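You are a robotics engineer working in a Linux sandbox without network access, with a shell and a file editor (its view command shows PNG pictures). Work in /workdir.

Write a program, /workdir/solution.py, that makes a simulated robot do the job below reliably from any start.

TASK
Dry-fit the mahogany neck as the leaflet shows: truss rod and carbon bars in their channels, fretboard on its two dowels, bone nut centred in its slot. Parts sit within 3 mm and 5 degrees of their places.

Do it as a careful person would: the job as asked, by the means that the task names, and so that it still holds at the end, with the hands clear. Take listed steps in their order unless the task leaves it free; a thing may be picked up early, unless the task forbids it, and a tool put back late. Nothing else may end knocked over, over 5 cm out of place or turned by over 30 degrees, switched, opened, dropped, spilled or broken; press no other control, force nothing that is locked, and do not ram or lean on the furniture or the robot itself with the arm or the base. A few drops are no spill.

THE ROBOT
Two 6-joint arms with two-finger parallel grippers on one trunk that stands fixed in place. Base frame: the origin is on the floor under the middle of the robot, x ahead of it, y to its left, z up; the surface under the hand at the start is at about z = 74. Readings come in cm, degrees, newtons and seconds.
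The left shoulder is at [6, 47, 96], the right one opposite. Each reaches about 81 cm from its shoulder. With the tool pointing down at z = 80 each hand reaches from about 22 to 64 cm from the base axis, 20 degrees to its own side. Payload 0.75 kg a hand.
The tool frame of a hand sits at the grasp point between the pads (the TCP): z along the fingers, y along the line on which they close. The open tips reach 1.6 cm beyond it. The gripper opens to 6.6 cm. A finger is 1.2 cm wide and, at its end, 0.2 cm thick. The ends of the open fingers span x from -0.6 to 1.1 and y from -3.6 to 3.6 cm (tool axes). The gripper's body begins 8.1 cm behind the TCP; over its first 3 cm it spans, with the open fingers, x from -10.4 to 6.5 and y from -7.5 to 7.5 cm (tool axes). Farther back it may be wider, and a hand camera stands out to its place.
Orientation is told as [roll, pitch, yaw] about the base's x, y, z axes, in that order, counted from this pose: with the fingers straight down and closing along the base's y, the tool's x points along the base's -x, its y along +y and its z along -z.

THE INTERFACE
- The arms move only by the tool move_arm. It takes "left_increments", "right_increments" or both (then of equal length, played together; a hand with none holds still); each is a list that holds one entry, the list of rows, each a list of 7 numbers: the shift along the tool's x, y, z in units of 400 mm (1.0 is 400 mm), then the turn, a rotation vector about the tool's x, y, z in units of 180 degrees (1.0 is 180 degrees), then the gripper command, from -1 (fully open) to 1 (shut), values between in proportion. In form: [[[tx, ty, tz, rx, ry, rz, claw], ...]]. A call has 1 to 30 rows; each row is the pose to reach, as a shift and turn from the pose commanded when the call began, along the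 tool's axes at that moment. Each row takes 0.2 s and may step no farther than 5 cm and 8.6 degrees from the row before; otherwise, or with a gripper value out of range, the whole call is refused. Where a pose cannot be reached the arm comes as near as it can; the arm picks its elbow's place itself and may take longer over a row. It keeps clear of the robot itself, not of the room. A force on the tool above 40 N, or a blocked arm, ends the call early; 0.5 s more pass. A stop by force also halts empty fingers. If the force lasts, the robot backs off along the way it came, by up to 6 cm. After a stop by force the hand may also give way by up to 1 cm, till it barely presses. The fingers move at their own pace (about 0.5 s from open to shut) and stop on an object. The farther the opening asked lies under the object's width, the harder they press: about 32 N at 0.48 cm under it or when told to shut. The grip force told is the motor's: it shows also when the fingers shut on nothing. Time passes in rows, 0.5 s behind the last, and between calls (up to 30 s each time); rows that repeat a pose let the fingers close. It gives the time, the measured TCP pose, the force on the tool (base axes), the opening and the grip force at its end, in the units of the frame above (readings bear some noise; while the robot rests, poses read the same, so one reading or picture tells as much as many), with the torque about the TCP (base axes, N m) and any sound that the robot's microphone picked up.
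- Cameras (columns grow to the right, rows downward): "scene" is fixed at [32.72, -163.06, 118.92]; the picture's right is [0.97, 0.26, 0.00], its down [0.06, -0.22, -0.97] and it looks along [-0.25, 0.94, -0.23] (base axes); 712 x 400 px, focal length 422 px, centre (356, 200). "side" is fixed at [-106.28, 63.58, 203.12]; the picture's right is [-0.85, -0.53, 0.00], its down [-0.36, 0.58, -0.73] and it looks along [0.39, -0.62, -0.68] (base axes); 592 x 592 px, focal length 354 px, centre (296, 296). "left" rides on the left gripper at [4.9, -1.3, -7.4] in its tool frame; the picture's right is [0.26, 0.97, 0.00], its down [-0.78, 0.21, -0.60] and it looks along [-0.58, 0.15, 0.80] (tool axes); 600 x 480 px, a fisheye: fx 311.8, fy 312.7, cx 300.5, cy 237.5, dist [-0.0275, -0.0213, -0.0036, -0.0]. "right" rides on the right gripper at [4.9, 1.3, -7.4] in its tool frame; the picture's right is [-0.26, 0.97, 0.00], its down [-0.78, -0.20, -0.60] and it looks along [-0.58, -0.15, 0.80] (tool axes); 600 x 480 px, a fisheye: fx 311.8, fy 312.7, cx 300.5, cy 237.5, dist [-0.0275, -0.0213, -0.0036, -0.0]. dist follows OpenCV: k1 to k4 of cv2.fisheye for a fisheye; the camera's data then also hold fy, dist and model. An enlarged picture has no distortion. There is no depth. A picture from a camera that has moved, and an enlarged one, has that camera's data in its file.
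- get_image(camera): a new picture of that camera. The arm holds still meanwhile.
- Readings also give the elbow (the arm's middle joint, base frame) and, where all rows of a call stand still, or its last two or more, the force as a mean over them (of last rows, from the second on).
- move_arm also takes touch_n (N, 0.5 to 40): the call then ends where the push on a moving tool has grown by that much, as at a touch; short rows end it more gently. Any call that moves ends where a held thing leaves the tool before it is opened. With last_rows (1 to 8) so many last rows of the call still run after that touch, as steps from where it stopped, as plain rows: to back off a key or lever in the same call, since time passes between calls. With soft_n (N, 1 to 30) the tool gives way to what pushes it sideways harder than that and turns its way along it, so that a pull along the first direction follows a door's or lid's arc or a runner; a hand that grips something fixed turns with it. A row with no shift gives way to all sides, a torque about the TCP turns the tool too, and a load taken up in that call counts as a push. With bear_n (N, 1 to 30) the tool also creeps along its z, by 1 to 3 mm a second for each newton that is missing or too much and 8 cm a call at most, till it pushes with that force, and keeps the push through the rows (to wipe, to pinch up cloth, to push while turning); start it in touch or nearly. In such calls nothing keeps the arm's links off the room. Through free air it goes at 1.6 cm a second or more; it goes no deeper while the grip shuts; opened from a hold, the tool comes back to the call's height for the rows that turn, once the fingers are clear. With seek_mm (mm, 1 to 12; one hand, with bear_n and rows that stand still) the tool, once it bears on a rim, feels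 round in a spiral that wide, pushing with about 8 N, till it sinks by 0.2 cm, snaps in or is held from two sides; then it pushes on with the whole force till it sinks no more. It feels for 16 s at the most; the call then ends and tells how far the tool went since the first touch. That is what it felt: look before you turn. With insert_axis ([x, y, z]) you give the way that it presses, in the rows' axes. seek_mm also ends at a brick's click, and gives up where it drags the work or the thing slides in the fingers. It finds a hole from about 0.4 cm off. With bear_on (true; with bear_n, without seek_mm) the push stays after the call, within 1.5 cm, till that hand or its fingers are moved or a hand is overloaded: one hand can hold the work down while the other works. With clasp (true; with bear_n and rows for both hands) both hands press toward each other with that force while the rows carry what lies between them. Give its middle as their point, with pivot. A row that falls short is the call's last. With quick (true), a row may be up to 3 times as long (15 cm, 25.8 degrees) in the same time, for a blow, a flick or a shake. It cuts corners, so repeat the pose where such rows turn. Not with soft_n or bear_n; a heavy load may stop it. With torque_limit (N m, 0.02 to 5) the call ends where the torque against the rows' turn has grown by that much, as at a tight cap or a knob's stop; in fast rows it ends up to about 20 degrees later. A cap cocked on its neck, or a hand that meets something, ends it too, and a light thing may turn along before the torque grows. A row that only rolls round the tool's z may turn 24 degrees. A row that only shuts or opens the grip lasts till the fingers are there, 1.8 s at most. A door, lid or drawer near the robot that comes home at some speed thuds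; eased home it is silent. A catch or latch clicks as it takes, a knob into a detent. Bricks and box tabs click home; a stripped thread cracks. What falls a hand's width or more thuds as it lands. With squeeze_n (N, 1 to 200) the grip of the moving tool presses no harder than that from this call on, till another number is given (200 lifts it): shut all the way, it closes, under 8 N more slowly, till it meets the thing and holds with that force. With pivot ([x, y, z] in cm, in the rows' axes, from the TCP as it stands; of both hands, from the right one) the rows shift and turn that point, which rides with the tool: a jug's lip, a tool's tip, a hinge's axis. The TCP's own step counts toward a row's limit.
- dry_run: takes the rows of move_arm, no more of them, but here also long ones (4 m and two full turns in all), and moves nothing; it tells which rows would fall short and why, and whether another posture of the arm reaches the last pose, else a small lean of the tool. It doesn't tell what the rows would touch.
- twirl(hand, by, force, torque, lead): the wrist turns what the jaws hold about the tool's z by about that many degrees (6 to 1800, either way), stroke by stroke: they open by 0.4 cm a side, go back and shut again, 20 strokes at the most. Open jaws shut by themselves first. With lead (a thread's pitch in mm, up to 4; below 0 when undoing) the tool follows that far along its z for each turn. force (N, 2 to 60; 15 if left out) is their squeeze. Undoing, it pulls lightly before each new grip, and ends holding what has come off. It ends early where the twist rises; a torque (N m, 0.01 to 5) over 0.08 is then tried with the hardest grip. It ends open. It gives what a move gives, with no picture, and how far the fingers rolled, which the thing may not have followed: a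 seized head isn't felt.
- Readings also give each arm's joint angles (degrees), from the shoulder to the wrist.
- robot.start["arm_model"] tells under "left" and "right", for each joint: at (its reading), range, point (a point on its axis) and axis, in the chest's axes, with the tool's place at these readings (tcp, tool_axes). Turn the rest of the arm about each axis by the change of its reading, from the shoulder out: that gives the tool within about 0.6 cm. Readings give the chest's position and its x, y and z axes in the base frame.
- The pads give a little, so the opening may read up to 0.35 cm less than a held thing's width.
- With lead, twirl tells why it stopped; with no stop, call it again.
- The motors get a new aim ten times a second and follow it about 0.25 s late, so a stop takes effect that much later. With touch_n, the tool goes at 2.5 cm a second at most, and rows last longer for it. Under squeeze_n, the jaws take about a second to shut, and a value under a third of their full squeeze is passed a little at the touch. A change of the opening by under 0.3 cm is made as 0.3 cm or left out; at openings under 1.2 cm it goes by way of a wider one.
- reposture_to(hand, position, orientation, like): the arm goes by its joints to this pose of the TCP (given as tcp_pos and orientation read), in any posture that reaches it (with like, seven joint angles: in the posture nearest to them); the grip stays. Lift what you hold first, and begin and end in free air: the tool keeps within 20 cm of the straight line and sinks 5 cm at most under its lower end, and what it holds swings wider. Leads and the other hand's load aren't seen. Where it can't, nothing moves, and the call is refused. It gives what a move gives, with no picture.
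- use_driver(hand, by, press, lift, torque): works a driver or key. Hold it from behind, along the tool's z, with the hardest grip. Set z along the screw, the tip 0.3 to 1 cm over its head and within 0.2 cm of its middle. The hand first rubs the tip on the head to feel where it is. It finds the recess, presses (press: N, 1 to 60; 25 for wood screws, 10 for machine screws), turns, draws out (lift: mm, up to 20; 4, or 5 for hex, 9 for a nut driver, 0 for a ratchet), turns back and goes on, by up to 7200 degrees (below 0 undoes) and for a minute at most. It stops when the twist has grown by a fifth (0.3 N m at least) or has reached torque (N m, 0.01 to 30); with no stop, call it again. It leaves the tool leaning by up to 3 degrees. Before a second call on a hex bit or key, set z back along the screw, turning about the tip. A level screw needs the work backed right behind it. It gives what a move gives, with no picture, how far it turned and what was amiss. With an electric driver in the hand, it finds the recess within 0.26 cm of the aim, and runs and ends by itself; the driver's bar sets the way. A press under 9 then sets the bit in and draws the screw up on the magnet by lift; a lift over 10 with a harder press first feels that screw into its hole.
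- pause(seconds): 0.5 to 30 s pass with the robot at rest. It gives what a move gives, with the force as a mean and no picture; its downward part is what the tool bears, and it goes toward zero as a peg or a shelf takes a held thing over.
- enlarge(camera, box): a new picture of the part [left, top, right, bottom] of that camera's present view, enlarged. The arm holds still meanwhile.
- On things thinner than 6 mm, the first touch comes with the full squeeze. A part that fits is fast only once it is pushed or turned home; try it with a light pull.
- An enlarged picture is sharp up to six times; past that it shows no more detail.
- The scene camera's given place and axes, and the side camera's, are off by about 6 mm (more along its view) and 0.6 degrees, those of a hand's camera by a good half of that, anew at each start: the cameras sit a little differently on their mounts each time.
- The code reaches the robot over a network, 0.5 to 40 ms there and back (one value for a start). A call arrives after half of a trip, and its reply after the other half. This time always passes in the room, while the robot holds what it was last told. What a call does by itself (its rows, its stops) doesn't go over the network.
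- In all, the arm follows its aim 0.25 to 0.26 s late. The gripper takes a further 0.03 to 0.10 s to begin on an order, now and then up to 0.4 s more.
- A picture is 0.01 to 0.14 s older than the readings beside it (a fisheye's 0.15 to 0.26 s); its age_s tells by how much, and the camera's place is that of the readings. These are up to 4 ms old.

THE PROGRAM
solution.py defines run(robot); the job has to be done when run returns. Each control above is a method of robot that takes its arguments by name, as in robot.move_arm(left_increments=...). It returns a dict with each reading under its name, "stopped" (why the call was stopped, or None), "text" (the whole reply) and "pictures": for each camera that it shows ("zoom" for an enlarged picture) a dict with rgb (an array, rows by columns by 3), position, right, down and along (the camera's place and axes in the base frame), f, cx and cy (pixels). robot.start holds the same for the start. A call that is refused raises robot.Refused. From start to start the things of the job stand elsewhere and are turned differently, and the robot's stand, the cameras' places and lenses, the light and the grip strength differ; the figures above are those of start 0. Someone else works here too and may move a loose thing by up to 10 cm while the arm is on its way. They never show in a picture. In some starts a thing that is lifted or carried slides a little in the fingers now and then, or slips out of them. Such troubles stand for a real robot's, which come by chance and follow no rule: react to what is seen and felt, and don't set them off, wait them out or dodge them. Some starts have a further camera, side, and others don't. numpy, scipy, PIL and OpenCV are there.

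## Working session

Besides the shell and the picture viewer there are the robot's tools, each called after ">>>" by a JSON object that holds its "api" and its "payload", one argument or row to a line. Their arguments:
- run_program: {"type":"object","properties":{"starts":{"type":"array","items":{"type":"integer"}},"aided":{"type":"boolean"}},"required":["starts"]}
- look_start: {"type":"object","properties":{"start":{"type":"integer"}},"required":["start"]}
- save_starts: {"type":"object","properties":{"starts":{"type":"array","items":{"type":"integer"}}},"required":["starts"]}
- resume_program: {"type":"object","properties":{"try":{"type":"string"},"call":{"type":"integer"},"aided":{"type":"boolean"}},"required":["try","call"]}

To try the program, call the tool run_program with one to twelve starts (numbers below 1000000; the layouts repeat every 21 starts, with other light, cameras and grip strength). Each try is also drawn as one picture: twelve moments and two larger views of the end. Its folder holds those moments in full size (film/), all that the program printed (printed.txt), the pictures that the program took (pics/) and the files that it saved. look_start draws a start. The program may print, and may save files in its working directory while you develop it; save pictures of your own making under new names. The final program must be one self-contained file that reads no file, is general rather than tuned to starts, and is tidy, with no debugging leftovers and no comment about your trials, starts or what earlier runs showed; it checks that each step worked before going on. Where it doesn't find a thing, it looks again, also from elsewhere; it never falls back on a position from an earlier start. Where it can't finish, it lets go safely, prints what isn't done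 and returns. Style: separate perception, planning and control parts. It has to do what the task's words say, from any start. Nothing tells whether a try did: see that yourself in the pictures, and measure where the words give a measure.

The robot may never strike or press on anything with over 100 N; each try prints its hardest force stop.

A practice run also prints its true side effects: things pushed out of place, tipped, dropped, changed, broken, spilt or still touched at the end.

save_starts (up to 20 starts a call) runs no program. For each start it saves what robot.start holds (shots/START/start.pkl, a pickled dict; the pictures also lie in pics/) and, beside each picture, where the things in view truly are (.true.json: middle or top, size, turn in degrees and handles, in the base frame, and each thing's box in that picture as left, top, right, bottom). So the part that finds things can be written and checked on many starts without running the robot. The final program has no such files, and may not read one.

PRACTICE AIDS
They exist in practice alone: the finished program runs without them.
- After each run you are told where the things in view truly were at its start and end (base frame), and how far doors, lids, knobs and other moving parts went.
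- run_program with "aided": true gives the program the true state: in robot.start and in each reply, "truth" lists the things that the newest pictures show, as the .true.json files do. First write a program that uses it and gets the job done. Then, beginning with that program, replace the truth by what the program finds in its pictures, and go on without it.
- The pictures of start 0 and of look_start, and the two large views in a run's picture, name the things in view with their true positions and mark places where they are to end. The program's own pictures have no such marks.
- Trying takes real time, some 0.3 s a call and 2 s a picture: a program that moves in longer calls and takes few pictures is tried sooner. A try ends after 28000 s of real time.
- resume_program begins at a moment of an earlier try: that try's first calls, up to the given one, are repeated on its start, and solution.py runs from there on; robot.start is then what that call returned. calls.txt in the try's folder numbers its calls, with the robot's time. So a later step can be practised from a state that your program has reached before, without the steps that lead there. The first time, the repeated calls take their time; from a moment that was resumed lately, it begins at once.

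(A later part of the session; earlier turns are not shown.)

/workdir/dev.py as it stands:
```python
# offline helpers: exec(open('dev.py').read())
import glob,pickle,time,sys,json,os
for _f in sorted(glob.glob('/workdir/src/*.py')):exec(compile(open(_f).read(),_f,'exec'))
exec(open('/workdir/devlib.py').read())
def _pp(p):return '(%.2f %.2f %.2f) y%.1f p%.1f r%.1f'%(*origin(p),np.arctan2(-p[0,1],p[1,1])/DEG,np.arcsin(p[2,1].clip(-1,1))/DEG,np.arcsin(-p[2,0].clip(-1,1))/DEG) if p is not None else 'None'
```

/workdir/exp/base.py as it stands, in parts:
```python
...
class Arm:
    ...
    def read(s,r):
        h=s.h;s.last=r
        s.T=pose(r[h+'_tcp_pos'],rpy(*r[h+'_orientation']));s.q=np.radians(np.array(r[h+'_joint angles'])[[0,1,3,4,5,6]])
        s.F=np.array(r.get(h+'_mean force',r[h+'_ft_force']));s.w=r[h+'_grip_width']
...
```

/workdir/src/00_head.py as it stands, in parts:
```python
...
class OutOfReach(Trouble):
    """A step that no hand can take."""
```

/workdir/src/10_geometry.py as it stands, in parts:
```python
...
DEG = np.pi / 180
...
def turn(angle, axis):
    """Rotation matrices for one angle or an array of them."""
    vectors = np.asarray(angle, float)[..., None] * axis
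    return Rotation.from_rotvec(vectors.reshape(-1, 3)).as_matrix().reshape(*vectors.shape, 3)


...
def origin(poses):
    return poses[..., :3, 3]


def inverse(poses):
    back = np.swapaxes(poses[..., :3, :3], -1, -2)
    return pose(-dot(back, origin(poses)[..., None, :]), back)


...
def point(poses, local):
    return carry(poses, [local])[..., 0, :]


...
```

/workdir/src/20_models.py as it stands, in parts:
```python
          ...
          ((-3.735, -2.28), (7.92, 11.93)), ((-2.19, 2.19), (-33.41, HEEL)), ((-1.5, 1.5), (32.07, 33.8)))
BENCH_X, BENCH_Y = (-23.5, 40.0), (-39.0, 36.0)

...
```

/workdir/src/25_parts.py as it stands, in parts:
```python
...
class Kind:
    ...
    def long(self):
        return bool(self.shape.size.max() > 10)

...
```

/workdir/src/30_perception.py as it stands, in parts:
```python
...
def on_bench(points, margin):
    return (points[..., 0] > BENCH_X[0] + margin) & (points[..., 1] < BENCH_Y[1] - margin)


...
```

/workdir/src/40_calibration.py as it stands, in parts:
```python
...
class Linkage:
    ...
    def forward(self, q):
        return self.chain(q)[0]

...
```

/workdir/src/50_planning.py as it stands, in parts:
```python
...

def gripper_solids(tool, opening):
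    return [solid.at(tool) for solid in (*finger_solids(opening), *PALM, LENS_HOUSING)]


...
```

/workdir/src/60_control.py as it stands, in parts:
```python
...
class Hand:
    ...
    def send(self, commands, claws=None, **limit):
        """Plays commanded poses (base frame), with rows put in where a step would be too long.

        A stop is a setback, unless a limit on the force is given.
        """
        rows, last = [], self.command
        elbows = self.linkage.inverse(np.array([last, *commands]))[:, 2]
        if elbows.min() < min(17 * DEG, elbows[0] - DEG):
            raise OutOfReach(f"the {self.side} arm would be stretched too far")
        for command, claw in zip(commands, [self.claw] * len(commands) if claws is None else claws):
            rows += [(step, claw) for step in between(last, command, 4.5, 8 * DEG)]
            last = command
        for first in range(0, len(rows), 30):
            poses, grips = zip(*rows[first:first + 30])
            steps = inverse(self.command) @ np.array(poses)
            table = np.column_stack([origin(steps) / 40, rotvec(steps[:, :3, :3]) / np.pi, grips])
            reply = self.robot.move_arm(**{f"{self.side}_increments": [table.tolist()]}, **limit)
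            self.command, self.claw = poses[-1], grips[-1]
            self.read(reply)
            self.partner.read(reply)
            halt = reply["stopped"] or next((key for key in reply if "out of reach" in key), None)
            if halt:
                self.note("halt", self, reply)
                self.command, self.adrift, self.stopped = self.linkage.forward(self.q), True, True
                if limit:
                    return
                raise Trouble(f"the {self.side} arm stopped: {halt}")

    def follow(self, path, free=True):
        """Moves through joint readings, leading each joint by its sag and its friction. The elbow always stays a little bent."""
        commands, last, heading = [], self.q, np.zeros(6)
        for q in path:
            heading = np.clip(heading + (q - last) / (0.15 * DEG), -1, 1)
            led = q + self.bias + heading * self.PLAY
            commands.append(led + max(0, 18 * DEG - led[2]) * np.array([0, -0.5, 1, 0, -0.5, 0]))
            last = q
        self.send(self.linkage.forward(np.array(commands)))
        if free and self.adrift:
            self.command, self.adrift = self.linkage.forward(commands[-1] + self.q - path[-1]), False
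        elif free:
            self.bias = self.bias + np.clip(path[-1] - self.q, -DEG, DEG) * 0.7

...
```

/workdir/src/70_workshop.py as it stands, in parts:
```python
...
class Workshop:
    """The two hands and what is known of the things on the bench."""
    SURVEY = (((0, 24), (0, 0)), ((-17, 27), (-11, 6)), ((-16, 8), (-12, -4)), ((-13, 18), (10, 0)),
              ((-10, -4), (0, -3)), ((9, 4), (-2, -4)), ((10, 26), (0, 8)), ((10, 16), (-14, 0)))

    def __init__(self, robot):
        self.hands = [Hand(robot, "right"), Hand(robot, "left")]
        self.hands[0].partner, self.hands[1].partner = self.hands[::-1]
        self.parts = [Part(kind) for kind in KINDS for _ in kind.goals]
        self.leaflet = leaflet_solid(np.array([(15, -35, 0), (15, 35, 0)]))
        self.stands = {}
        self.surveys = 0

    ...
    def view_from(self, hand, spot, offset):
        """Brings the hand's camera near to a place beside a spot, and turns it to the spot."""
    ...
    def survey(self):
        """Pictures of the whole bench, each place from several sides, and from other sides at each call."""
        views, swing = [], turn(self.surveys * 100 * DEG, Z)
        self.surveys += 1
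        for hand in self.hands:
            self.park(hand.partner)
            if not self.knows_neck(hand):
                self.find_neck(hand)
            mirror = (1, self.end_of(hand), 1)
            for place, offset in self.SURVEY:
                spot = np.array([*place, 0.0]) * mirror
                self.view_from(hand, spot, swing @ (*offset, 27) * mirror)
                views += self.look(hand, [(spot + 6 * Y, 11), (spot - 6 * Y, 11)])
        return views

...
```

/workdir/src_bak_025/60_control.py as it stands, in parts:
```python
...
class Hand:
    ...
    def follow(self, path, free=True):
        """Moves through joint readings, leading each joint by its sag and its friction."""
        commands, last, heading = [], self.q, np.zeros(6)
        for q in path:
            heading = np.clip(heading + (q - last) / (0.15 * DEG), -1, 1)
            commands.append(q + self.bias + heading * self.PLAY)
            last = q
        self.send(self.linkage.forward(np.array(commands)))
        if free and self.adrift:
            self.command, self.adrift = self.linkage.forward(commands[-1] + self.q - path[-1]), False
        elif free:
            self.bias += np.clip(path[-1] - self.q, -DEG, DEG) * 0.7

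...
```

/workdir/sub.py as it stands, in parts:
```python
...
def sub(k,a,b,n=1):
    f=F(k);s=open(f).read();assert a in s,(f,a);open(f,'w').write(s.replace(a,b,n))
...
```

```bash
cd /workdir; cat src/40_calibration.py; cat sub.py; cat hooks.py; cat exp/drops.py exp/drops.txt
```

```text
# ======================================================================================================
# Calibration: the arms' kinematics, and how the true pose of a hand follows from its readings
# ======================================================================================================
JOINTS = [0, 1, 3, 4, 5, 6]


class Linkage:
    """The ideal kinematics of an arm with a spherical wrist, in the base frame."""

    def __init__(self, model, chest):
        points, axes = np.array(model["point"])[JOINTS] + chest, np.array(model["axis"])[JOINTS]
        tool = frame(np.array(model["tcp"]) + chest, *model["tool_axes"])
        self.shoulder, self.crank = points[1], 0.0
        self.upper, self.fore, self.hand = norm(np.diff([*points[[1, 2, 4]], origin(tool)], axis=0))
        q = self.inverse(tool)
        self.signs = np.sign(dot(self.chain(q)[2], axes))
        self.crank = q[1] - self.signs[1] * model["at"][1] * DEG

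    def chain(self, q):
        """The tool's pose, and a point on and the direction of each joint's axis."""
        swing = turn(q[..., 0], Z)
        forearm = swing @ turn(q[..., 1] + q[..., 2], Y)
        rolled = forearm @ turn(q[..., 3], Z)
        tool = rolled @ turn(q[..., 4], Y) @ turn(q[..., 5], Z)
        elbow = self.shoulder + self.upper * (swing @ turn(q[..., 1] + self.crank, Y))[..., 2]
        wrist = elbow + self.fore * forearm[..., 2]
        points = np.broadcast_arrays(self.shoulder, self.shoulder, elbow, wrist, wrist, wrist)
        axes = swing[..., 2], swing[..., 1], swing[..., 1], forearm[..., 2], rolled[..., 1], tool[..., 2]
        return pose(wrist + self.hand * tool[..., 2], tool), np.stack(points, axis=-2), np.stack(axes, axis=-2)

    def forward(self, q):
        return self.chain(q)[0]

    def jacobian(self, q):
        tool, points, axes = self.chain(q)
        return np.hstack([np.cross(axes, origin(tool) - points), axes]).T

    def inverse(self, tool):
        """Joint angles with the elbow up and the wrist bent down; a pose too far away gets a straight elbow."""
        way = origin(tool) - self.hand * tool[..., :3, 2] - self.shoulder
        swing = np.arctan2(way[..., 1], way[..., 0])
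        cosine = (dot(way, way) - self.upper ** 2 - self.fore ** 2) / (2 * self.upper * self.fore)
        bend = np.arccos(np.clip(cosine, -1, 1))
        lean = np.arctan2(norm(way[..., :2]), way[..., 2])
        lean = lean - np.arctan2(self.fore * np.sin(bend), self.upper + self.fore * cosine.clip(-1, 1))
        rest = turn(-lean - bend, Y) @ turn(-swing, Z) @ tool[..., :3, :3]
        wrist = (np.arctan2(rest[..., 1, 2], rest[..., 0, 2]), np.arccos(rest[..., 2, 2].clip(-1, 1)),
                 np.arctan2(rest[..., 2, 1], -rest[..., 2, 0]))
        return np.stack([swing, lean - self.crank, bend + self.crank, *wrist], axis=-1)


class Calibration:
    """Maps joint readings to the true tool pose in the neck frame, and learns from every look at the neck.

    The model has a base pose, joint offsets, sag under gravity and a tool offset. What it leaves over is
    interpolated between looks from similar postures. Old looks count less, since the neck may get nudged.
    """
    PRIOR = np.r_[spread((8, 8, 0.7), (0.4, 0.4, 8)), spread(2.5 * DEG, 2.5), np.array([0.4, 0.4, 2, 2]) * DEG / 40,
                  spread(0.08, 0.15)]
    LOCAL = np.diag(spread(0.05, 0.1) ** 2)
    NOISE = np.diag(spread(0.012, 0.03) ** 2)
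    AGEING = np.diag(spread(0.012, 0.02) ** 2)

    def __init__(self, linkage, base):
        self.linkage, self.base = linkage, base
        self.values, self.covariance = np.zeros(len(self.PRIOR)), np.diag(self.PRIOR ** 2)
        self.postures, self.tools, self.errors, self.weights = np.zeros((0, 6)), [], [], np.zeros((0, 6))

    def mounting(self, values=None):
        values = self.values if values is None else values
        return twisted(self.base, values[:6], point(self.base, self.linkage.shoulder))

    def slack(self, q, values):
        tool, points, axes = self.linkage.chain(q)
        arms = np.cross(axes, point(tool, (0, 0, -10))[..., None, :] - points)[..., 2]
        return values[6:12] - arms * np.r_[0, values[12:16], 0]

    def modelled(self, q, values):
        tool = self.linkage.forward(q + self.slack(q, values))
        return self.mounting(values) @ tool @ twisted(np.eye(4), values[16:], np.zeros(3))

    def kinship(self, q):
        apart = (q[..., None, :] - self.postures) / (np.array([20, 20, 25, 35, 35, 60]) * DEG)
        return np.exp(-0.5 * dot(apart, apart))

    def tool(self, q):
        tool = self.modelled(q, self.values)
        return twisted(tool, self.kinship(q) @ self.weights @ self.LOCAL, origin(tool))

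    def joints(self, tool, rounds=4):
        """The readings at which the tool truly has these poses."""
        back = inverse(self.mounting())
        wanted = self.linkage.inverse(back @ tool)
        q = wanted - self.values[6:12]
        for _ in range(rounds):
            q = q + (wanted - self.linkage.inverse(back @ self.tool(q)) + np.pi) % (2 * np.pi) - np.pi
        return q

    def slopes(self, q):
        tool = self.modelled(q, self.values)
        return np.stack([twist_between(tool, self.modelled(q, self.values + step), origin(tool)) / step.sum()
                         for step in np.diag(self.PRIOR * 1e-3)], axis=-1)

    def doubt(self, q):
        """The covariance of the tool's pose, for twists about the TCP."""
        slopes = self.slopes(q)
        return slopes @ self.covariance @ slopes.T + 2 * self.LOCAL

    def learn(self, q, tool, covariance):
        self.postures = np.vstack([self.postures, q])
        self.tools.append(tool)
        self.errors = [error + self.AGEING for error in self.errors] + [covariance + self.NOISE]
        if len(self.tools) > 50:
            spare = np.triu(self.kinship(self.postures), 1).sum(axis=1).argmax()
            self.postures = np.delete(self.postures, spare, axis=0)
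            del self.tools[spare], self.errors[spare]
        trust = np.linalg.inv(np.kron(self.kinship(self.postures), self.LOCAL) + block_diag(*self.errors))
        for last in (False, False, False, True):
            modelled = self.modelled(self.postures, self.values)
            misses = twist_between(modelled, np.array(self.tools), origin(modelled)).ravel()
            if last:
                self.weights = (trust @ misses).reshape(-1, 6)
                return
            slopes = self.slopes(self.postures).reshape(len(misses), -1)
            self.covariance = np.linalg.inv(slopes.T @ trust @ slopes + np.diag(self.PRIOR ** -2))
            self.values = self.values + self.covariance @ (slopes.T @ trust @ misses - self.values / self.PRIOR ** 2)
import glob
def F(k):return glob.glob(f'/workdir/src/{k}*')[0] if k[0].isdigit() else '/workdir/'+k
def sub(k,a,b,n=1):
    f=F(k);s=open(f).read();assert a in s,(f,a);open(f,'w').write(s.replace(a,b,n))
def cut(k,a,b,new):
    "replace from marker a up to (not including) marker b; b=None -> end"
    f=F(k);s=open(f).read();i=s.index(a);j=len(s) if b is None else s.index(b,i+1);open(f,'w').write(s[:i]+new+s[j:])
def add(k,new):open(F(k),'a').write(new)
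import sys,pickle,time,os,traceback
sys.stdout=open('out.txt','w',buffering=1)
np.set_printoptions(precision=2,suppress=True,linewidth=200)
cv2.setNumThreads(1)
try:
    import ctypes
        for _n in('scipy_openblas_set_num_threads64_','scipy_openblas_set_num_threads','openblas_set_num_threads'):
            if hasattr(ctypes.CDLL(_l),_n):getattr(ctypes.CDLL(_l),_n)(1)
except Exception as _e:print(_e)
T0=time.time();os.makedirs('dbg',exist_ok=True);NOTE=[0]
def _l(v,n=2):return '['+' '.join('%g'%(round(x,n)+0) for x in np.ravel(v))+']'
def _tw(t):return _l(t[:3])+_l(t[3:]/DEG,1)
def _pp(p):return '(%.2f %.2f %.2f) y%.1f p%.1f r%.1f'%(*origin(p),np.arctan2(-p[0,1],p[1,1])/DEG,np.arcsin(p[2,1].clip(-1,1))/DEG,np.arcsin(-p[2,0].clip(-1,1))/DEG) if p is not None else 'None'
def _vd(v):return vars(v)|dict(screens=[(s.corners,s.planes) for s in v.screens],fingers=[f.corners for f in v.fingers])
def _say(*a):
    if LAND[0]:print();LAND[0]=0
    print(f'[{NOTE[0]:3d} c{CALLS[0]} {time.time()-T0:.0f}s]',*a)
def _note(self,kind,*a):
    if kind=='land':
        k,m=a
        if k==0:print('      land',end='')
        print(' %.0f'%(abs(m[:,:2]).max()*100)+'/%.0f'%(m[np.abs(m[:,2]).argmax(),2]*100),end='');LAND[0]=1;return
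    if kind=='sank':print('   sank %.0fN%s'%(a[0],_l(a[1])),end='');LAND[0]=1;return
    if kind=='state':
        pickle.dump(dict(hands=[{k:v for k,v in vars(h).items() if k not in('robot','partner','linkage','calibration','held')}|dict(cal={k:v for k,v in vars(h.calibration).items() if k!='linkage'}) for h in self.hands],parts=[(p.place,p.goal) for p in self.parts],leaflet=self.leaflet.corners,stands=[self.stands.get(s) for s in(BLOCK,ROD_REST,BOARD_REST)],surveys=self.surveys),open(f'dbg/state_{CALLS[0]}.pkl','wb'));return
    if kind=='noway':
        h,G=a;_say('NOWAY',h.side,'q',(h.q/DEG).round(),'other',(h.partner.q/DEG).round(),[(h.calibration.joints(g)/DEG).round().tolist() for g in G[:2]],origin(G[0]) if G else '');return
    if LAND[0]:print();LAND[0]=0
    NOTE[0]+=1
    if kind in('look','first'):
        hand,views,fit=a[:3];t=tw(twist_between(np.eye(4),fit.place,origin(hand.tool)))
        _say(f'  {kind} {hand.side} n{len(views)} sup {fit.support:.2f}/{fit.count} x {fit.cross_support:.2f}/{fit.cross_count} d',t,np.round(a[3:],2),'eye',views[0].eye.round(0))
    elif kind in('measure','inspect'):
        hand,views,fit,p=a;k=p if kind=='inspect' else p.kind
        d=_tw(twist_between(p.place,fit.place,origin(p.place))) if kind=='measure' else ''
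        _say(f'{kind} {k.name} sup {fit.support:.2f}/{fit.count} x {fit.cross_support:.2f}/{fit.cross_count}',_pp(fit.place),'d',d,'w %.2f'%hand.opening,_true(k,fit.place))
        pickle.dump(dict(views=[_vd(v) for v in views],place=fit.place,kind=k.name,guess=getattr(p,'place',None)),open(f'dbg/{NOTE[0]:03d}.pkl','wb'))
    elif kind=='side':
        V,g=a;o=[]
        for ys in (np.arange(-17,-8.,.5),np.arange(17,8.,-.5)):o+=['%.1f/%.1f'%(black_share(V,carry(g,[(0,y,.3) for y in ys]))[0],black_share(V,carry(g,[(x,y,.5) for y in ys for x in(-.18,.18)]))[1])]
        _say('OFFSETS side',*o,_true(BAR_KIND,g));pickle.dump(dict(views=[_vd(v) for v in V],place=g,kind=BAR_KIND.name,guess=None),open(f'dbg/{NOTE[0]:03d}.pkl','wb'))
    elif kind=='mount':_say('mount',_tw(a[0]),a[1:])
    elif kind=='found':_say('found',a[0].kind.name,_pp(a[0].place))
    elif kind=='candidate':_say('  cand',a[0].name,'%.2f q%.2f/%d'%(a[1],a[2].quality,a[2].count),_pp(a[2].place))
    elif kind=='plan':
        p,t=a
        if not t.hand:return _say('plan',p.kind.name,'NONE')
        g=t.grasp['tool'];J=t.hand.calibration.joints
        _say('plan',p.kind.name,t.hand.side,'cost %.1f'%t.cost,'tip',_l(point(g,TIP)),'z',_l(g[:3,2]),'y',_l(g[:3,1]),'q',_l(J(t.start@g)/DEG,0),_l(J(t.goal@g)/DEG,0),'to',_pp(t.goal).split(' p')[0])
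    elif kind=='gripped':_say('gripped %.2f %.0fN'%(a[0].opening,a[0].squeeze))
    elif kind=='sunk':
        h,p,g,stop=a;_say('sunk stop %.2f'%stop,'by readings',(carry(h.tool@p.hold,p.kind.marks)-carry(g,p.kind.marks)).round(2).tolist())
    elif kind=='offsets':
        p,o=a;_say('OFFSETS' if p.hold is not None else 'hover',*map(_l,o))
    elif kind=='halt':_say('HALT',a[0].side,(a[1]['stopped'] or '')[11:95],a[1][a[0].side+'_ft_force'],[k for k in a[1] if 'reach' in k],'tip',_l(point(a[0].tool,TIP)))
    else:_say(kind,*a)
LAND=[0];CALLS=[0]
Workshop.note=_note;Hand.note=_note;Fitter.PATIENCE=6
class _Robot:
    def __init__(s,r):s._r=r;s.start=r.start;s.Refused=r.Refused
    def __getattr__(s,n):
        CALLS[0]+=1;f=getattr(s._r,n)
        def g(**k):
            r=f(**k);t=r.get('truth')
            if t and r.get('pictures'):_truth(t)
            return r
        return g
TR={};NECK0=[]
def _truth(t):
    t=t['things'] if isinstance(t,dict) else t
    for nm in('truss rod','carbon bar','black dowel','dotted fretboard','top nut','mahogany neck'):
        L=[e for e in t if e['name'].endswith(nm)]
        if L:TR[nm]=(CALLS[0],L)
    if not NECK0 and 'mahogany neck' in TR:NECK0.append(TR['mahogany neck'][1][0])
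def _true(k,place):
    L=[v for n,v in TR.items() if n.endswith(k.name)]
    if not L or 'mahogany neck' not in TR:return ''
    n=TR['mahogany neck'][1][0];c=np.array(n['centre']);R=turn(-(n['yaw']+90)*DEG,Z)
    P=[(R@(e['centre']-c)+(0,0,c[2]-74),e) for e in L[0][1]];p,e=min(P,key=lambda x:norm(x[0]-origin(place)))
    m=c-NECK0[0]['centre']
    return 'T%s y%d t%d'%(_l(p,1),e['yaw']-n['yaw'],e['tilt'])+(' old' if CALLS[0]-L[0][0]>3 else '')+(' NECK%s %d'%(_l(m,1),n['yaw']-NECK0[0]['yaw']) if abs(m).max()>.15 or n['yaw']!=NECK0[0]['yaw'] else '')
_run=run
_init=Workshop.__init__;_stock0=Workshop.take_stock
def _resume(path):
    "dev: continue from a pickled state (file runs/RUN/dbg/state_CALL.pkl)"
    S=pickle.load(open(path,'rb'));CALLS[0]=int(path.split('_')[-1][:-4])
    def init(self,robot):
        robot.start=pickle.load(open(os.path.dirname(path)+'/start.pkl','rb'));_init(self,robot)
        for h,d in zip(self.hands,S['hands']):vars(h.calibration).update(d.pop('cal'));vars(h).update(d)
        for p,(a,b) in zip(self.parts,S['parts']):p.place,p.goal=a,b
        self.leaflet=Solid(S['leaflet']);self.stands={s:p for s,p in zip((BLOCK,ROD_REST,BOARD_REST),S['stands']) if p is not None};self.surveys=S['surveys']
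    def stock(self):Workshop.take_stock=_stock0
    Workshop.__init__=init;Workshop.take_stock=stock
def run(robot):
    robot=_Robot(robot)
    if robot.start.get('truth'):_truth(robot.start['truth'])
    if 'arm_model' not in robot.start or CALLS[0] or os.path.exists('/workdir/resume.txt'):_resume(open('/workdir/resume.txt').read().strip())
    else:pickle.dump(robot.start,open('dbg/start.pkl','wb'))
    try:_run(robot)
    except Exception:print();print(traceback.format_exc())
    _say('END')
_survey0=Workshop.survey
def _survey(self):
    V=_survey0(self)
    pickle.dump(dict(views=[_vd(v) for v in V],mounting=[h.calibration.mounting() for h in self.hands],parts=[(p.place,p.goal) for p in self.parts]),open(f'dbg/survey{self.surveys}.pkl','wb'))
    return V
Workshop.survey=_survey
# dev: let go of the rod / board on the way, to practise the recovery
_ST=int(os.getcwd().split('start')[-1])
_PLAN=json_plan=eval(open('/workdir/exp/drops.txt').read()).get(_ST,([],[]))
_Q={ROD_KIND:list(_PLAN[0]),BOARD_KIND:list(_PLAN[1])};_CNT=[0]
_send0=Hand.send
def _send(self,commands,claws=None,**limit):
    p=self.held
    if not p:
        if not self.partner.held:_CNT[0]=0
        return _send0(self,commands,claws,**limit)
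    _CNT[0]+=1;q=_Q.get(p.kind)
    if q and claws is None and not limit and q[0][0]==_CNT[0]:
        _,share=q.pop(0);C=np.array(commands)
        if _CNT[0]==2:
            c=origin(C@p.hold)[:,:2];d=norm(c-c[0]);k=max(0,int(np.argmax(d>=share*d[-1]))-1)
        else:k=int(share*len(C))
        C=np.concatenate([C,[C[-1]]*4])[:k+4];o=float(np.clip(1-2*(p.width+.8)/FULL_OPENING,-1,1))
        _send0(self,list(C),[1.]*k+[o]*4);_say('DROP',p.kind.name,_CNT[0],share,'tip',_l(point(self.tool,TIP)))
        _send0(self,list(shifted(self.command,np.outer([.5,1,1.5,2],Z))),[o]*4);self.grip(0);self.stopped=True
        _CNT[0]=1000
        raise Trouble('the held thing left the tool (injected)')
    return _send0(self,commands,claws,**limit)
Hand.send=_send
_seat0=Fitter.seat
def _seat(self,hand,goal):
    q=_Q.get(hand.held.kind)
    if q and q[0][0]=='short':goal=shifted(goal,-q.pop(0)[1]*Y)
    if q and q[0][0]=='side':
        _,x,roll=q.pop(0);R=self.stands[ROD_REST]
        place=R@pose((x,0,ROD_REST.size[2]+0.55),UPRIGHT if R[1,1]>0 else HALF_TURN)@pose(rotation=turn(roll*DEG,Y))
        _say('DROP side',x,roll);self.set_down(hand,place);raise Trouble('laid on its side (injected)')
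    return _seat0(self,hand,goal)
Fitter.seat=_seat
Fitter.PATIENCE=7
{190:([('side',2.3,-45)],[]),
191:([('side',-2.3,-45)],[]),
193:([('side',2.3,-45)],[(2,.6)]),
189:([(2,.4)],[(2,.6)]),
194:([(2,.6)],[(2,.3)]),
195:([(2,.75)],[(2,.45)]),
197:([('short',3.)],[(2,.7)]),
202:([(3,.3)],[(2,1.)]),
206:([(2,.3)],[(2,.85)])}
```

```bash
cd /workdir; cat mock.py; cat mockall.sh; cat exp/l7b.py; cat exp/l7c.py; cat exp/lyrod2.py
```

```text
# offline logic test: python3 mock.py START [exp file]   (ideal arms, truth instead of fits, no contact)
import sys,os,glob,pickle,json,time
ST=int(sys.argv[1]);D=f'/tmp/mock/x_start{ST}';os.makedirs(D,exist_ok=True);os.chdir(D)
for _f in sorted(glob.glob('/workdir/src/*.py')):exec(compile(open(_f).read(),_f,'exec'))
exec(open('/workdir/devlib.py').read())
exec(compile(open('/workdir/hooks.py').read().replace("sys.stdout=open('out.txt','w',buffering=1)","").replace('pickle.dump(','(lambda *a:0)('),'hooks.py','exec'))
for _f in sys.argv[2:]:
    if _f.endswith('.py'):exec(compile(open('/workdir/'+_f).read(),_f,'exec'))
LAY=json.load(open('/workdir/exp/layouts.json'))[str(ST%21)]
NK=pose((*LAY['neck'],74));BACK=inverse(NK)
class Refused(Exception):pass
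CAL={};_c=[a[4:] for a in sys.argv if a.startswith('cal=')]
def _cal(h):
    run=_c[0];f=sorted(glob.glob(f'/workdir/runs/{run}/dbg/state_*.pkl'),key=lambda f:int(f.split('_')[-1][:-4]))[-1]
    d=pickle.load(open(f,'rb'))['hands'][h.side=='left']['cal'];c=Calibration(h.linkage,BACK);vars(c).update(d)
    st=int(run.split('start')[1]);o=json.load(open('/workdir/exp/layouts.json'))[str(st%21)]['neck']
    c.base=shifted(c.base,(o[0]-LAY['neck'][0],o[1]-LAY['neck'][1],0));c.learn=lambda *a:None
    return c
class Robot:
    Refused=Refused
    def __init__(s):
        s.start=pickle.load(open(f'/workdir/shots/{ST%21}/start.pkl','rb'));s.calls=0;s.t=0;s.pics=0
        s.H={k:Hand(s,k) for k in('left','right')};s.cmd={k:h.command for k,h in s.H.items()};s.w={k:6.6 for k in s.H};s.held={}
        s.things=[[k,np.array(p)] for k in KINDS for p in LAY[k.name]]
    def tool(s,k):return CAL[k].tool(s.H[k].linkage.inverse(s.cmd[k])) if CAL else BACK@s.cmd[k]
    def reply(s):
        r=dict(stopped=None)
        for k,h in s.H.items():
            q=h.linkage.inverse(s.cmd[k]);a=np.zeros(7);a[JOINTS]=q/DEG*h.linkage.signs;c=h.linkage.forward(q)
            r|={k+'_joint angles':a,k+'_tcp_pos':origin(c),k+'_orientation':Rotation.from_matrix(c[:3,:3]@np.diag([-1.,1,-1])).as_euler('xyz',degrees=True),k+'_grip_width':s.w[k],k+'_grasp_force':30.*(k in s.held),k+'_ft_force':[0,0,0]}
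            if norm(origin(c)-origin(s.cmd[k]))>.3:r['out of reach']=1
        return r
    def move_arm(s,**kw):
        s.calls+=1
        for k in s.H:
            if k+'_increments' not in kw:continue
            rows=np.array(kw[k+'_increments'][0]);s.t+=len(rows)*.2+.5;r=rows[-1];assert len(rows)<=30
            s.cmd[k]=s.cmd[k]@pose(r[:3]*40,turn(1.,r[3:6]*np.pi));w=3.3*(1-r[6]);T=s.tool(k)
            if k in s.held:
                th,hold,wd=s.held[k];th[1]=T@hold
                for g in th[0].goals:
                    g=min((g@y for y in th[0].symmetries),key=lambda p:norm(twist_between(p,th[1],origin(p))*[1,1,1,3,3,3]))
                    o=carry(th[1],th[0].marks)-carry(g,th[0].marks)
                    if abs(o[:,:2]).max()<1 and o[:,2].min()<th[0].seat-.1:th[1]=shifted(g,Z*max(0,o[:,2].min()))
                if w>wd:
                    del s.held[k]
                    for g in th[0].goals:
                        if norm(origin(g)-origin(th[1]))<1.5:th[1]=min((g@y for y in th[0].symmetries),key=lambda p:norm(twist_between(p,th[1],origin(p))))
            elif w<s.w[k]:
                for th in s.things:
                    pts=carry(inverse(th[1])@T,[(x,y,z) for x in np.linspace(*TIP_X,5) for y in np.arange(-3.3,3.3,.05) for z in(1.55,1.3,1.1,.9,.7,.5,.3,.1,-.1)])
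                    ins=th[0].shape.solids[0].distance(pts)<0
                    if ins.any():
                        y=carry(inverse(T)@th[1],pts[ins])[:,1];wd=np.ptp(y)+.05
                        if wd>w and abs(y).max()<s.w[k]/2+.05:
                            th[1]=shifted(th[1],-T[:3,1]*(y.max()+y.min())/2);s.held[k]=th,inverse(T)@th[1],wd-.1
            s.w[k]=s.held[k][2] if k in s.held else w
        return s.reply()
    def reposture_to(s,hand,position,orientation,**kw):
        s.cmd[hand]=pose(position,Rotation.from_euler('xyz',orientation,degrees=True).as_matrix()@np.diag([-1.,1,-1]));return s.reply()
    def pic(s,k,zoom):
        s.pics+=1;c=s.cmd[k]@s.H[k].told_mount;p=dict(s.start['pictures'][k],position=origin(c),right=c[:3,0],down=c[:3,1],along=c[:3,2]);return p
    def pause(s,seconds):return s.reply()
    def get_image(s,camera):return dict(pictures={camera:s.pic(camera,0)})
    def enlarge(s,camera,box):return dict(pictures=dict(zoom=s.pic(camera,1)))
Hand.PLAY=Hand.PLAY*0
_rk,_pl=Fitter.rake,Fitter.pull
def _board():return [t for t in R.things if t[0] is BOARD_KIND][0]
def _rake(s,edge,way,d):
    h=_rk(s,edge,way,d);print('RAKE %.1f'%d,h.side)
    if abs(edge[2]-2)<.1 and edge[0]>5:_board()[1]=Swing(s.stands[BOARD_REST],point(h.calibration.mounting(),h.linkage.shoulder))(_board()[1],d*28/24)
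    else:LAY['block']=shifted(np.array(LAY['block']),way*d)
    return h
def _pull(s,sw,d):
    h=_pl(s,sw,d);print('PULL %.1f'%d,h.side);_board()[1]=sw(_board()[1],d);return h
Fitter.rake,Fitter.pull=_rake,_pull
R=Robot()
if _c:CAL.update({k:_cal(h) for k,h in R.H.items()});print({k:(c.values[6:12]/DEG).round(1) for k,c in CAL.items()})
def fit_shape(views,shape,guess,doubt,reaches,pivot=None):
    if shape in(NECK,BARE_NECK):return Fit(pose(),np.eye(6)*1e5,1,500,1,50)
    c=[p@y for k,p in R.things if k.shape is shape for y in k.symmetries]
    p=min(c,key=lambda p:norm(twist_between(guess,p,origin(guess))*[1,1,1,3,3,3]));ok=float(norm(origin(p)-origin(guess))<2.5)
    return Fit(p if ok else guess,np.eye(6)*1e4,ok,300,ok,20)
def search_neck(view,guess,*a):return guess
def _stock(self,*a,**k):
    for h in self.hands:
        if not h.calibration.tools:
            h.bias*=0;h.calibration=Calibration(h.linkage,BACK);h.calibration.learn(h.q,BACK@h.linkage.forward(h.q),np.eye(6)*1e-6);h.calibration=CAL.get(h.side,h.calibration);self.park(h)
    self.leaflet=leaflet_solid(np.array(LAY['leaflet']))
    self.stands={BLOCK:np.array(LAY['block']),ROD_REST:np.array(LAY['rod rest']),BOARD_REST:np.array(LAY['board rest'])}
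    for k in KINDS:
        free=[p for kk,p in R.things if kk is k and not any(q.goal is not None and norm(origin(q.goal)-origin(p))<.5 for q in self.parts)]
        for part,p in zip([q for q in self.parts if q.kind is k and q.goal is None],free):part.place=p
Workshop.take_stock=_stock
if 'quiet' in sys.argv:
    _n0=_note
    def _note(self,kind,*a):
        if kind not in('look','land','measure','offsets','sunk','gripped','found'):_n0(self,kind,*a)
    Workshop.note=_note;Hand.note=_note
if 'board' in sys.argv:
    for k in KINDS[:3]:
        for t,g in zip([t for t in R.things if t[0] is k],k.goals):t[1]=g
    _i0=Fitter.__init__
    def _i(s,r):
        _i0(s,r)
        for k in KINDS[:3]:
            for p,g in zip([p for p in s.parts if p.kind is k],k.goals):p.goal=p.place=g
    Fitter.__init__=_i
_run(R)
print('MOCK',ST,'calls',R.calls,'pics',R.pics,'t %.0f'%R.t,'seated',[int(any(norm(origin(g)-origin(p))<.01 for g in k.goals)) for k,p in R.things])
#!/bin/bash
# mockall.sh layouts...
export OPENBLAS_NUM_THREADS=1;mkdir -p /tmp/m
echo $@ | tr ' ' '\n' | xargs -P2 -I{} sh -c 'timeout 250 python3 mock.py {} quiet > /tmp/m/{}.txt 2>&1'
for i in $@; do echo "L$i $(tail -n1 /tmp/m/$i.txt | sed 's/.*seated//; s/, //g' | cut -c1-100) $(grep -E 'room 0.[0-3]|Setb|RAKE|PULL' /tmp/m/$i.txt | sed -E 's/^\[[^]]*\] //' | tr '\n' ';' | cut -c1-90) $(grep -E "plan ${P:-nut}" /tmp/m/$i.txt | sed -E 's/^.*plan [a-z]+ //; s/ tip .* z / /; s/ q .*//; s/([[ (-])0\./\1./g' | tr '\n' ';')"; done | cut -c1-200
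exec(open('/workdir/dev.py').read())
def load_state(run,c=None):
    f=sorted(glob.glob(f'/workdir/runs/{run}/dbg/state_*.pkl'),key=lambda f:int(f.split('_')[-1][:-4]));f=f[0] if c is None else [x for x in f if int(x.split('_')[-1][:-4])<=c][-1]
    S=pickle.load(open(f,'rb'))
    class R:start=pickle.load(open(f'/workdir/runs/{run}/dbg/start.pkl','rb'))
    w=Fitter(R)
    for h,d in zip(w.hands,S['hands']):vars(h.calibration).update(d.pop('cal'));vars(h).update(d)
    for p,(a,b) in zip(w.parts,S['parts']):p.place,p.goal=a,b
    w.leaflet=Solid(S['leaflet']);w.stands={s:p for s,p in zip((BLOCK,ROD_REST,BOARD_REST),S['stands']) if p is not None}
    return w
if __name__=='__main__':
 for run in ('043_start154','043_start175','042_start112','042_start133'):
    w=load_state(run,850);b=w.parts[5];h=w.hands[0];rest=w.stands[BOARD_REST];P=pose(origin(b.place)*(1,1,0)+1.7*Z,levelled(b.place))
    print(run,'board',_pp(b.place),'rest',_pp(rest),'shoulder',point(h.calibration.mounting(),h.linkage.shoulder).round(1))
    sw=Swing(rest,point(h.calibration.mounting(),h.linkage.shoulder));S=w.solids(b,BOARD_REST)
    for d in (4,5,5.5,6,6.5):
        Q=sw(P,d);Sr=S+BOARD_REST.solids_at(sw(rest,d));o=[]
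        for roll in(13,15,17,19,21):
            G=pinches(BOARD,(0,180),.3,signed(10,15,20,25,30),-np.arange(0,15,1.),(roll,-roll),lever=12)
            T=Q@G['tool'];q=h.calibration.joints(T);ok=np.isfinite(strain(q))
            r=np.array([finger_room(t,wd,Sr) for t,wd in zip(T[ok],G['width'][ok])]);good=r>.03
            off=point(G['tool'][ok][good],TIP)[:,1]
            o+=['r%d %d/%d %s'%(roll,good.sum(),ok.sum(),'off %.0f..%.0f'%(off.max(),off.min()) if good.any() else 'room %.2f'%r.max(initial=-9))]
        print('  d',d,_pp(Q)[:26],'clear %.1f'%clearance(carry(sw(rest,d),BOARD_REST.wires),NECK.solids),*o,sep=' | ')
exec(open('/workdir/exp/l7b.py').read().split("if __name__")[0])
for run in ('043_start154','043_start175','042_start133'):
    w=load_state(run,850);b=w.parts[5];h=w.hands[0];rest=w.stands[BOARD_REST];P=pose(origin(b.place)*(1,1,0)+1.7*Z,levelled(b.place))
    S=w.solids(b,BOARD_REST);rakes=0;pulled=0
    for k in range(4):
        sw,d,pl=plan_swing(w.hands,h,rest,P,S,rakes,pulled)
        print(run,_pp(P),'d %.1f pull %.1f drift %.2f'%(d,pl,sw.drift))
        if d<.5:break
        P=sw(P,d);rest=sw(rest,pl);rakes+=not pl;pulled+=pl
    Sg=[s.grown(.2) for s in S+BOARD_REST.solids_at(rest)]
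    t=plan_transfer(w.hands,BOARD_BY_ITS_HEEL,P,heaving_poses(P)[-1],Sg,0);print('heel',point(P,(0,-23.5,0)),t.cost)
    if t.hand:
        g=t.grasp['tool'];print(point(g,TIP),g[:3,2],'room',finger_room(P@g,t.grasp['width'],S))
        for Q in [P]+heaving_poses(P):print(_pp(Q),(h.calibration.joints(Q@g)/DEG).round())
        Q=heaving_poses(P)[-1];w.stands[BOARD_REST]=rest;b.place=Q;t=w.plan(b,Q,BOARD_KIND.goals[0]);print('then',t.cost)
exec(open('/workdir/exp/l7b.py').read().split("if __name__")[0])
import glob
for s in (126,127,128,129,130,131,132,154,134,135,115,117,139,121,123,143,125):
    run=[r.split('/')[-1] for r in glob.glob(f'/workdir/runs/04[23]_start{s}')]
    w=load_state(run[-1]);rod=w.parts[0]
    rod.place=None
    S=w.solids();R=w.stands[ROD_REST]
    rot=UPRIGHT if R[1,1]>0 else HALF_TURN;out=[]
    for roll,total in ((43,74),(39,72),(35,70),(33,68)):
      K=replace(ROD_KIND,shape=LYING_ROD,grasps=corner_pinches(LYING_ROD,roll))
      o=''
      for x in (2.75,-2.75,4.2):
        a=R@pose((x,0,ROD_REST.size[2]+.15),rot)
        c=min(plan_transfer(w.hands,K,a,R@pose((g,0,ROD_REST.size[2]+.45),rot)@pose(rotation=turn(t*DEG,Y)),S,0).cost for g in(-2.3,2.3) for t in(-total,total))
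        o+=' %4.1f'%c
      out.append(o)
    print(s,s%21,*out,sep=' |')
```

```bash
cd /workdir; export OPENBLAS_NUM_THREADS=1; cat > exp/q1.py <<'E'
exec(open('/workdir/dev.py').read())
import json
L=json.load(open('exp/layouts.json'))
for k,l in L.items():
    R=np.array(l['rod rest']);o=[]
    for n in ('truss rod','carbon bar'):
        o+=[point(inverse(R),origin(np.array(p))).round(2).tolist() for p in l[n]]
    s=[origin(np.array(p)).round(1)[:2].tolist() for n in('dowel','nut') for p in l[n]]
    print(k,origin(R).round(1)[:2],int(np.sign(R[1,1])),o,s)
E
python3 exp/q1.py; grep -E 'truss rod.*T\[' runs/044_start195/out.txt | tail -n 3 | cut -c1-200
```

```text
0 [-15.2 -13.5] 1 [[4.2, -0.07, 1.85], [-4.2, -0.03, 1.7], [0.0, 0.0, 1.7]] [[-19.5, 15.2], [-20.6, 17.8], [-7.0, 32.1]]
1 [-12.9  -9.1] 1 [[4.12, -0.11, 1.85], [-4.21, 0.01, 1.7], [0.0, 0.0, 1.7]] [[-21.7, 22.3], [-23.2, 1.2], [7.1, 11.1]]
2 [-14.3  -5.6] 1 [[4.23, -0.02, 1.85], [-4.23, 0.02, 1.7], [-0.0, 0.0, 1.7]] [[-8.2, 26.4], [-12.1, 21.4], [-16.4, -4.0]]
3 [-14.5  -6.9] 1 [[4.13, -0.0, 1.85], [-4.23, 0.02, 1.7], [0.0, 0.0, 1.7]] [[5.9, 18.7], [-6.6, 22.6], [-18.7, 33.3]]
4 [-14.7 -10.8] 1 [[4.2, 0.02, 1.85], [-4.2, -0.02, 1.7], [0.0, 0.0, 1.7]] [[-22.5, 12.1], [-13.9, 14.6], [-21.7, 28.2]]
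5 [-12.3  -6. ] 1 [[4.2, 0.02, 1.85], [-4.2, -0.02, 1.7], [0.0, 0.0, 1.7]] [[-21.0, 33.4], [-5.4, 21.1], [-10.3, 4.7]]
6 [-15.7  -7.8] 1 [[4.2, -0.03, 1.85], [-4.2, -0.07, 1.7], [0.0, 0.0, 1.7]] [[-7.6, 15.4], [-20.1, 14.8], [9.0, 6.7]]
7 [-12.7  -6.8] 1 [[4.2, -0.09, 1.85], [-4.21, -0.01, 1.7], [0.0, 0.0, 1.7]] [[-15.4, 17.9], [-14.8, -6.3], [-15.6, 32.3]]
8 [-15.9  -4.6] 1 [[4.2, 0.03, 1.85], [-4.2, -0.03, 1.7], [0.0, 0.0, 1.7]] [[5.9, 11.2], [-8.2, 16.6], [-21.4, 32.1]]
9 [-14.7  -9.9] 1 [[4.21, -0.07, 1.85], [-4.22, -0.03, 1.7], [0.0, 0.0, 1.7]] [[-20.5, 29.9], [-19.5, 26.0], [-15.9, 10.0]]
10 [-15.2  -6.7] 1 [[4.21, -0.01, 1.85], [-4.21, 0.01, 1.7], [0.0, 0.0, 1.7]] [[-12.0, 31.8], [-6.2, 7.5], [-19.4, 20.7]]
11 [-11.5  -6.6] 1 [[4.2, 0.0, 1.85], [-4.2, 0.1, 1.7], [0.0, 0.0, 1.7]] [[-11.8, 34.7], [-9.7, 20.8], [-21.1, 10.6]]
12 [-14.   -6.8] 1 [[4.21, -0.01, 1.85], [-4.21, 0.01, 1.7], [0.0, 0.0, 1.7]] [[-9.6, 18.5], [-11.6, -1.5], [-20.3, -3.5]]
13 [-13.7  -7.6] 1 [[4.2, 0.0, 1.85], [-4.2, 0.0, 1.7], [0.0, 0.0, 1.7]] [[-8.6, 16.0], [-6.9, -0.9], [7.1, 0.6]]
14 [-16.1  -7.8] 1 [[4.2, -0.07, 1.85], [-4.2, -0.03, 1.7], [-0.0, 0.0, 1.7]] [[-13.3, 32.6], [-18.8, 17.9], [-21.4, 2.4]]
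15 [-14.2  -6.1] 1 [[4.2, -0.07, 1.85], [-4.2, -0.03, 1.7], [0.0, 0.0, 1.7]] [[-9.0, 30.5], [-22.6, 16.4], [-16.9, -3.1]]
16 [-14.3 -12.3] 1 [[4.2, 0.0, 1.85], [-4.2, 0.0, 1.7], [0.0, 0.0, 1.7]] [[-22.3, 18.5], [-22.1, 21.6], [-8.1, 24.3]]
17 [-14.3  -8. ] 1 [[4.2, -0.05, 1.85], [-4.2, -0.05, 1.7], [0.0, 0.0, 1.7]] [[-9.2, 34.4], [-7.0, 6.7], [-19.9, 14.8]]
18 [-13.3  -5.1] 1 [[4.11, 0.09, 1.85], [-4.2, 0.02, 1.7], [0.0, 0.0, 1.7]] [[-7.6, 27.3], [-23.0, 23.2], [7.7, 2.5]]
19 [-13.4 -15.7] 1 [[4.22, 0.03, 1.85], [-4.11, 0.06, 1.7], [0.0, 0.0, 1.7]] [[-7.9, -5.0], [-22.0, 1.0], [-17.8, 18.9]]
20 [-12.5  -5.5] 1 [[4.2, 0.0, 1.85], [-4.2, 0.1, 1.7], [0.0, 0.0, 1.7]] [[-7.5, 31.1], [-21.8, 26.3], [-13.1, 34.3]]
[229 c913 1566s] measure truss rod sup 0.98/273 x 0.93/14 (-0.13 -10.79 3.80) y-0.1 p-1.1 r0.9 d [-0.01 0 -0.01][1.5 0.4 -0.1] w 0.53 T[-0.1 -10.8 3.8] y0 t2
[234 c926 1585s] measure truss rod sup 0.99/213 x 0.85/13 (0.01 -10.43 3.28) y0.1 p-1.2 r0.6 d [0 -0.08 -0.01][-0.1 -0.2 0.2] w 0.53 T[0 -10.3 3.3] y0 t2
[239 c941 1603s] measure truss rod sup 0.98/287 x 0.93/15 (-0.02 -10.38 2.64) y0.0 p0.1 r0.6 d [-0.02 0 -0.01][0.1 0.6 0] w 1.62 T[0 -10.4 2.6] y0 t0
```

```bash
cd /workdir; export OPENBLAS_NUM_THREADS=1; cat > /tmp/e1.py <<'E'
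import sys;sys.path.insert(0,'/workdir')
from sub import *
# 1. elbow clamp
sub('50','''def gripper_solids(''','''def bent(q, least):
    """Postures with the elbow drawn in, where it is straighter than the least angle."""
    return q + np.maximum(0, least - q[..., 2:3]) * (0, -0.5, 1, 0, -0.5, 0)


def gripper_solids(''')
sub('60','''        """Plays commanded poses (base frame), with rows put in where a step would be too long.

        A stop is a setback, unless a limit on the force is given.
        """
        rows, last = [], self.command
        elbows = self.linkage.inverse(np.array([last, *commands]))[:, 2]
        if elbows.min() < min(17 * DEG, elbows[0] - DEG):
            raise OutOfReach(f"the {self.side} arm would be stretched too far")
''','''        """Plays commanded poses (base frame), with rows put in where a step would be too long.

        The elbow always stays a little bent. A stop is a setback, unless a limit on the force is given.
        """
        rows, last = [], self.command
        q = self.linkage.inverse(np.array([last, *commands]))
        commands = self.linkage.forward(bent(q[1:], min(17 * DEG, q[0, 2])))
''')
sub('60','''leading each joint by its sag and its friction. The elbow always stays a little bent."""''','''leading each joint by its sag and its friction."""''')
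sub('60','''            led = q + self.bias + heading * self.PLAY
            commands.append(led + max(0, 18 * DEG - led[2]) * np.array([0, -0.5, 1, 0, -0.5, 0]))
''','''            commands.append(bent(q + self.bias + heading * self.PLAY, 18 * DEG))
''')
# 2. survey
sub('70','''    SURVEY = (((0, 24), (0, 0)), ((-17, 27), (-11, 6)), ((-16, 8), (-12, -4)), ((-13, 18), (10, 0)),
              ((-10, -4), (0, -3)), ((9, 4), (-2, -4)), ((10, 26), (0, 8)), ((10, 16), (-14, 0)))
''','''    SURVEY = (((0, 24), (0, 0)), ((-19, 29), (-12, 4)), ((-19, 15), (-13, 0)), ((-19, 1), (-12, -4)), ((-13, 18), (10, 0)),
              ((-10, -4), (0, -3)), ((9, 4), (-2, -4)), ((10, 26), (0, 8)), ((10, 16), (-14, 0)))
''')
sub('70','''        """Pictures of the whole bench, each place from several sides, and from other sides at each call."""
        views, swing = [], turn(self.surveys * 100 * DEG, Z)
''','''        """Pictures of the whole bench, each place from several sides, and from other sides at each call.

        The front edge is always seen from before it, so that a part there shows against the bench.
        """
        views, angle = [], self.surveys * 100 * DEG
''')
sub('70','''                self.view_from(hand, spot, swing @ (*offset, 27) * mirror)
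''','''                swing = turn(angle if on_bench(spot, 5) else 0.6 * np.sin(angle), Z)
                self.view_from(hand, spot, swing @ (*offset, 27) * mirror)
''')
sub('20','BENCH_X, BENCH_Y = (-23.5, 40.0), (-39.0, 36.0)','BENCH_X, BENCH_Y = (-23.5, 40.0), (-39.0, 36.0)')
E
python3 /tmp/e1.py; sed -n '/def look/,/return views/p' src/70_workshop.py | tail -n 12
```

```text
            guess = search_neck(wide, pose(), 2 + min(2 * error, 4), np.arange(-4, 4.1, 1), (-3, 0, 3), 0.15)
            second = fit_shape(views, NECK, guess, 4 * doubt + np.diag(spread(0.5, 1) ** 2), narrowing(0.5), origin(tool))
            fit = max(fit, second, key=lambda fit: fit.quality)
        self.note("look", hand, views, fit, error)
        correction = pose()
        if fit.quality > 0.55 and fit.count > 120:
            fit = fit_shape(views, BARE_NECK, fit.place, spread(0.15, 0.3), narrowing(0.15), origin(tool))
            correction, doubt = inverse(fit.place), np.linalg.inv(fit.information / 12 + np.linalg.inv(doubt))
            hand.calibration.learn(wide.q, correction @ tool, np.linalg.inv(fit.information + np.diag(spread(3, 6) ** -2)))
        for view in views:
            view.place, view.doubt, view.screens = correction @ view.place, repivoted(doubt, -origin(tool)), arm
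        return views
```

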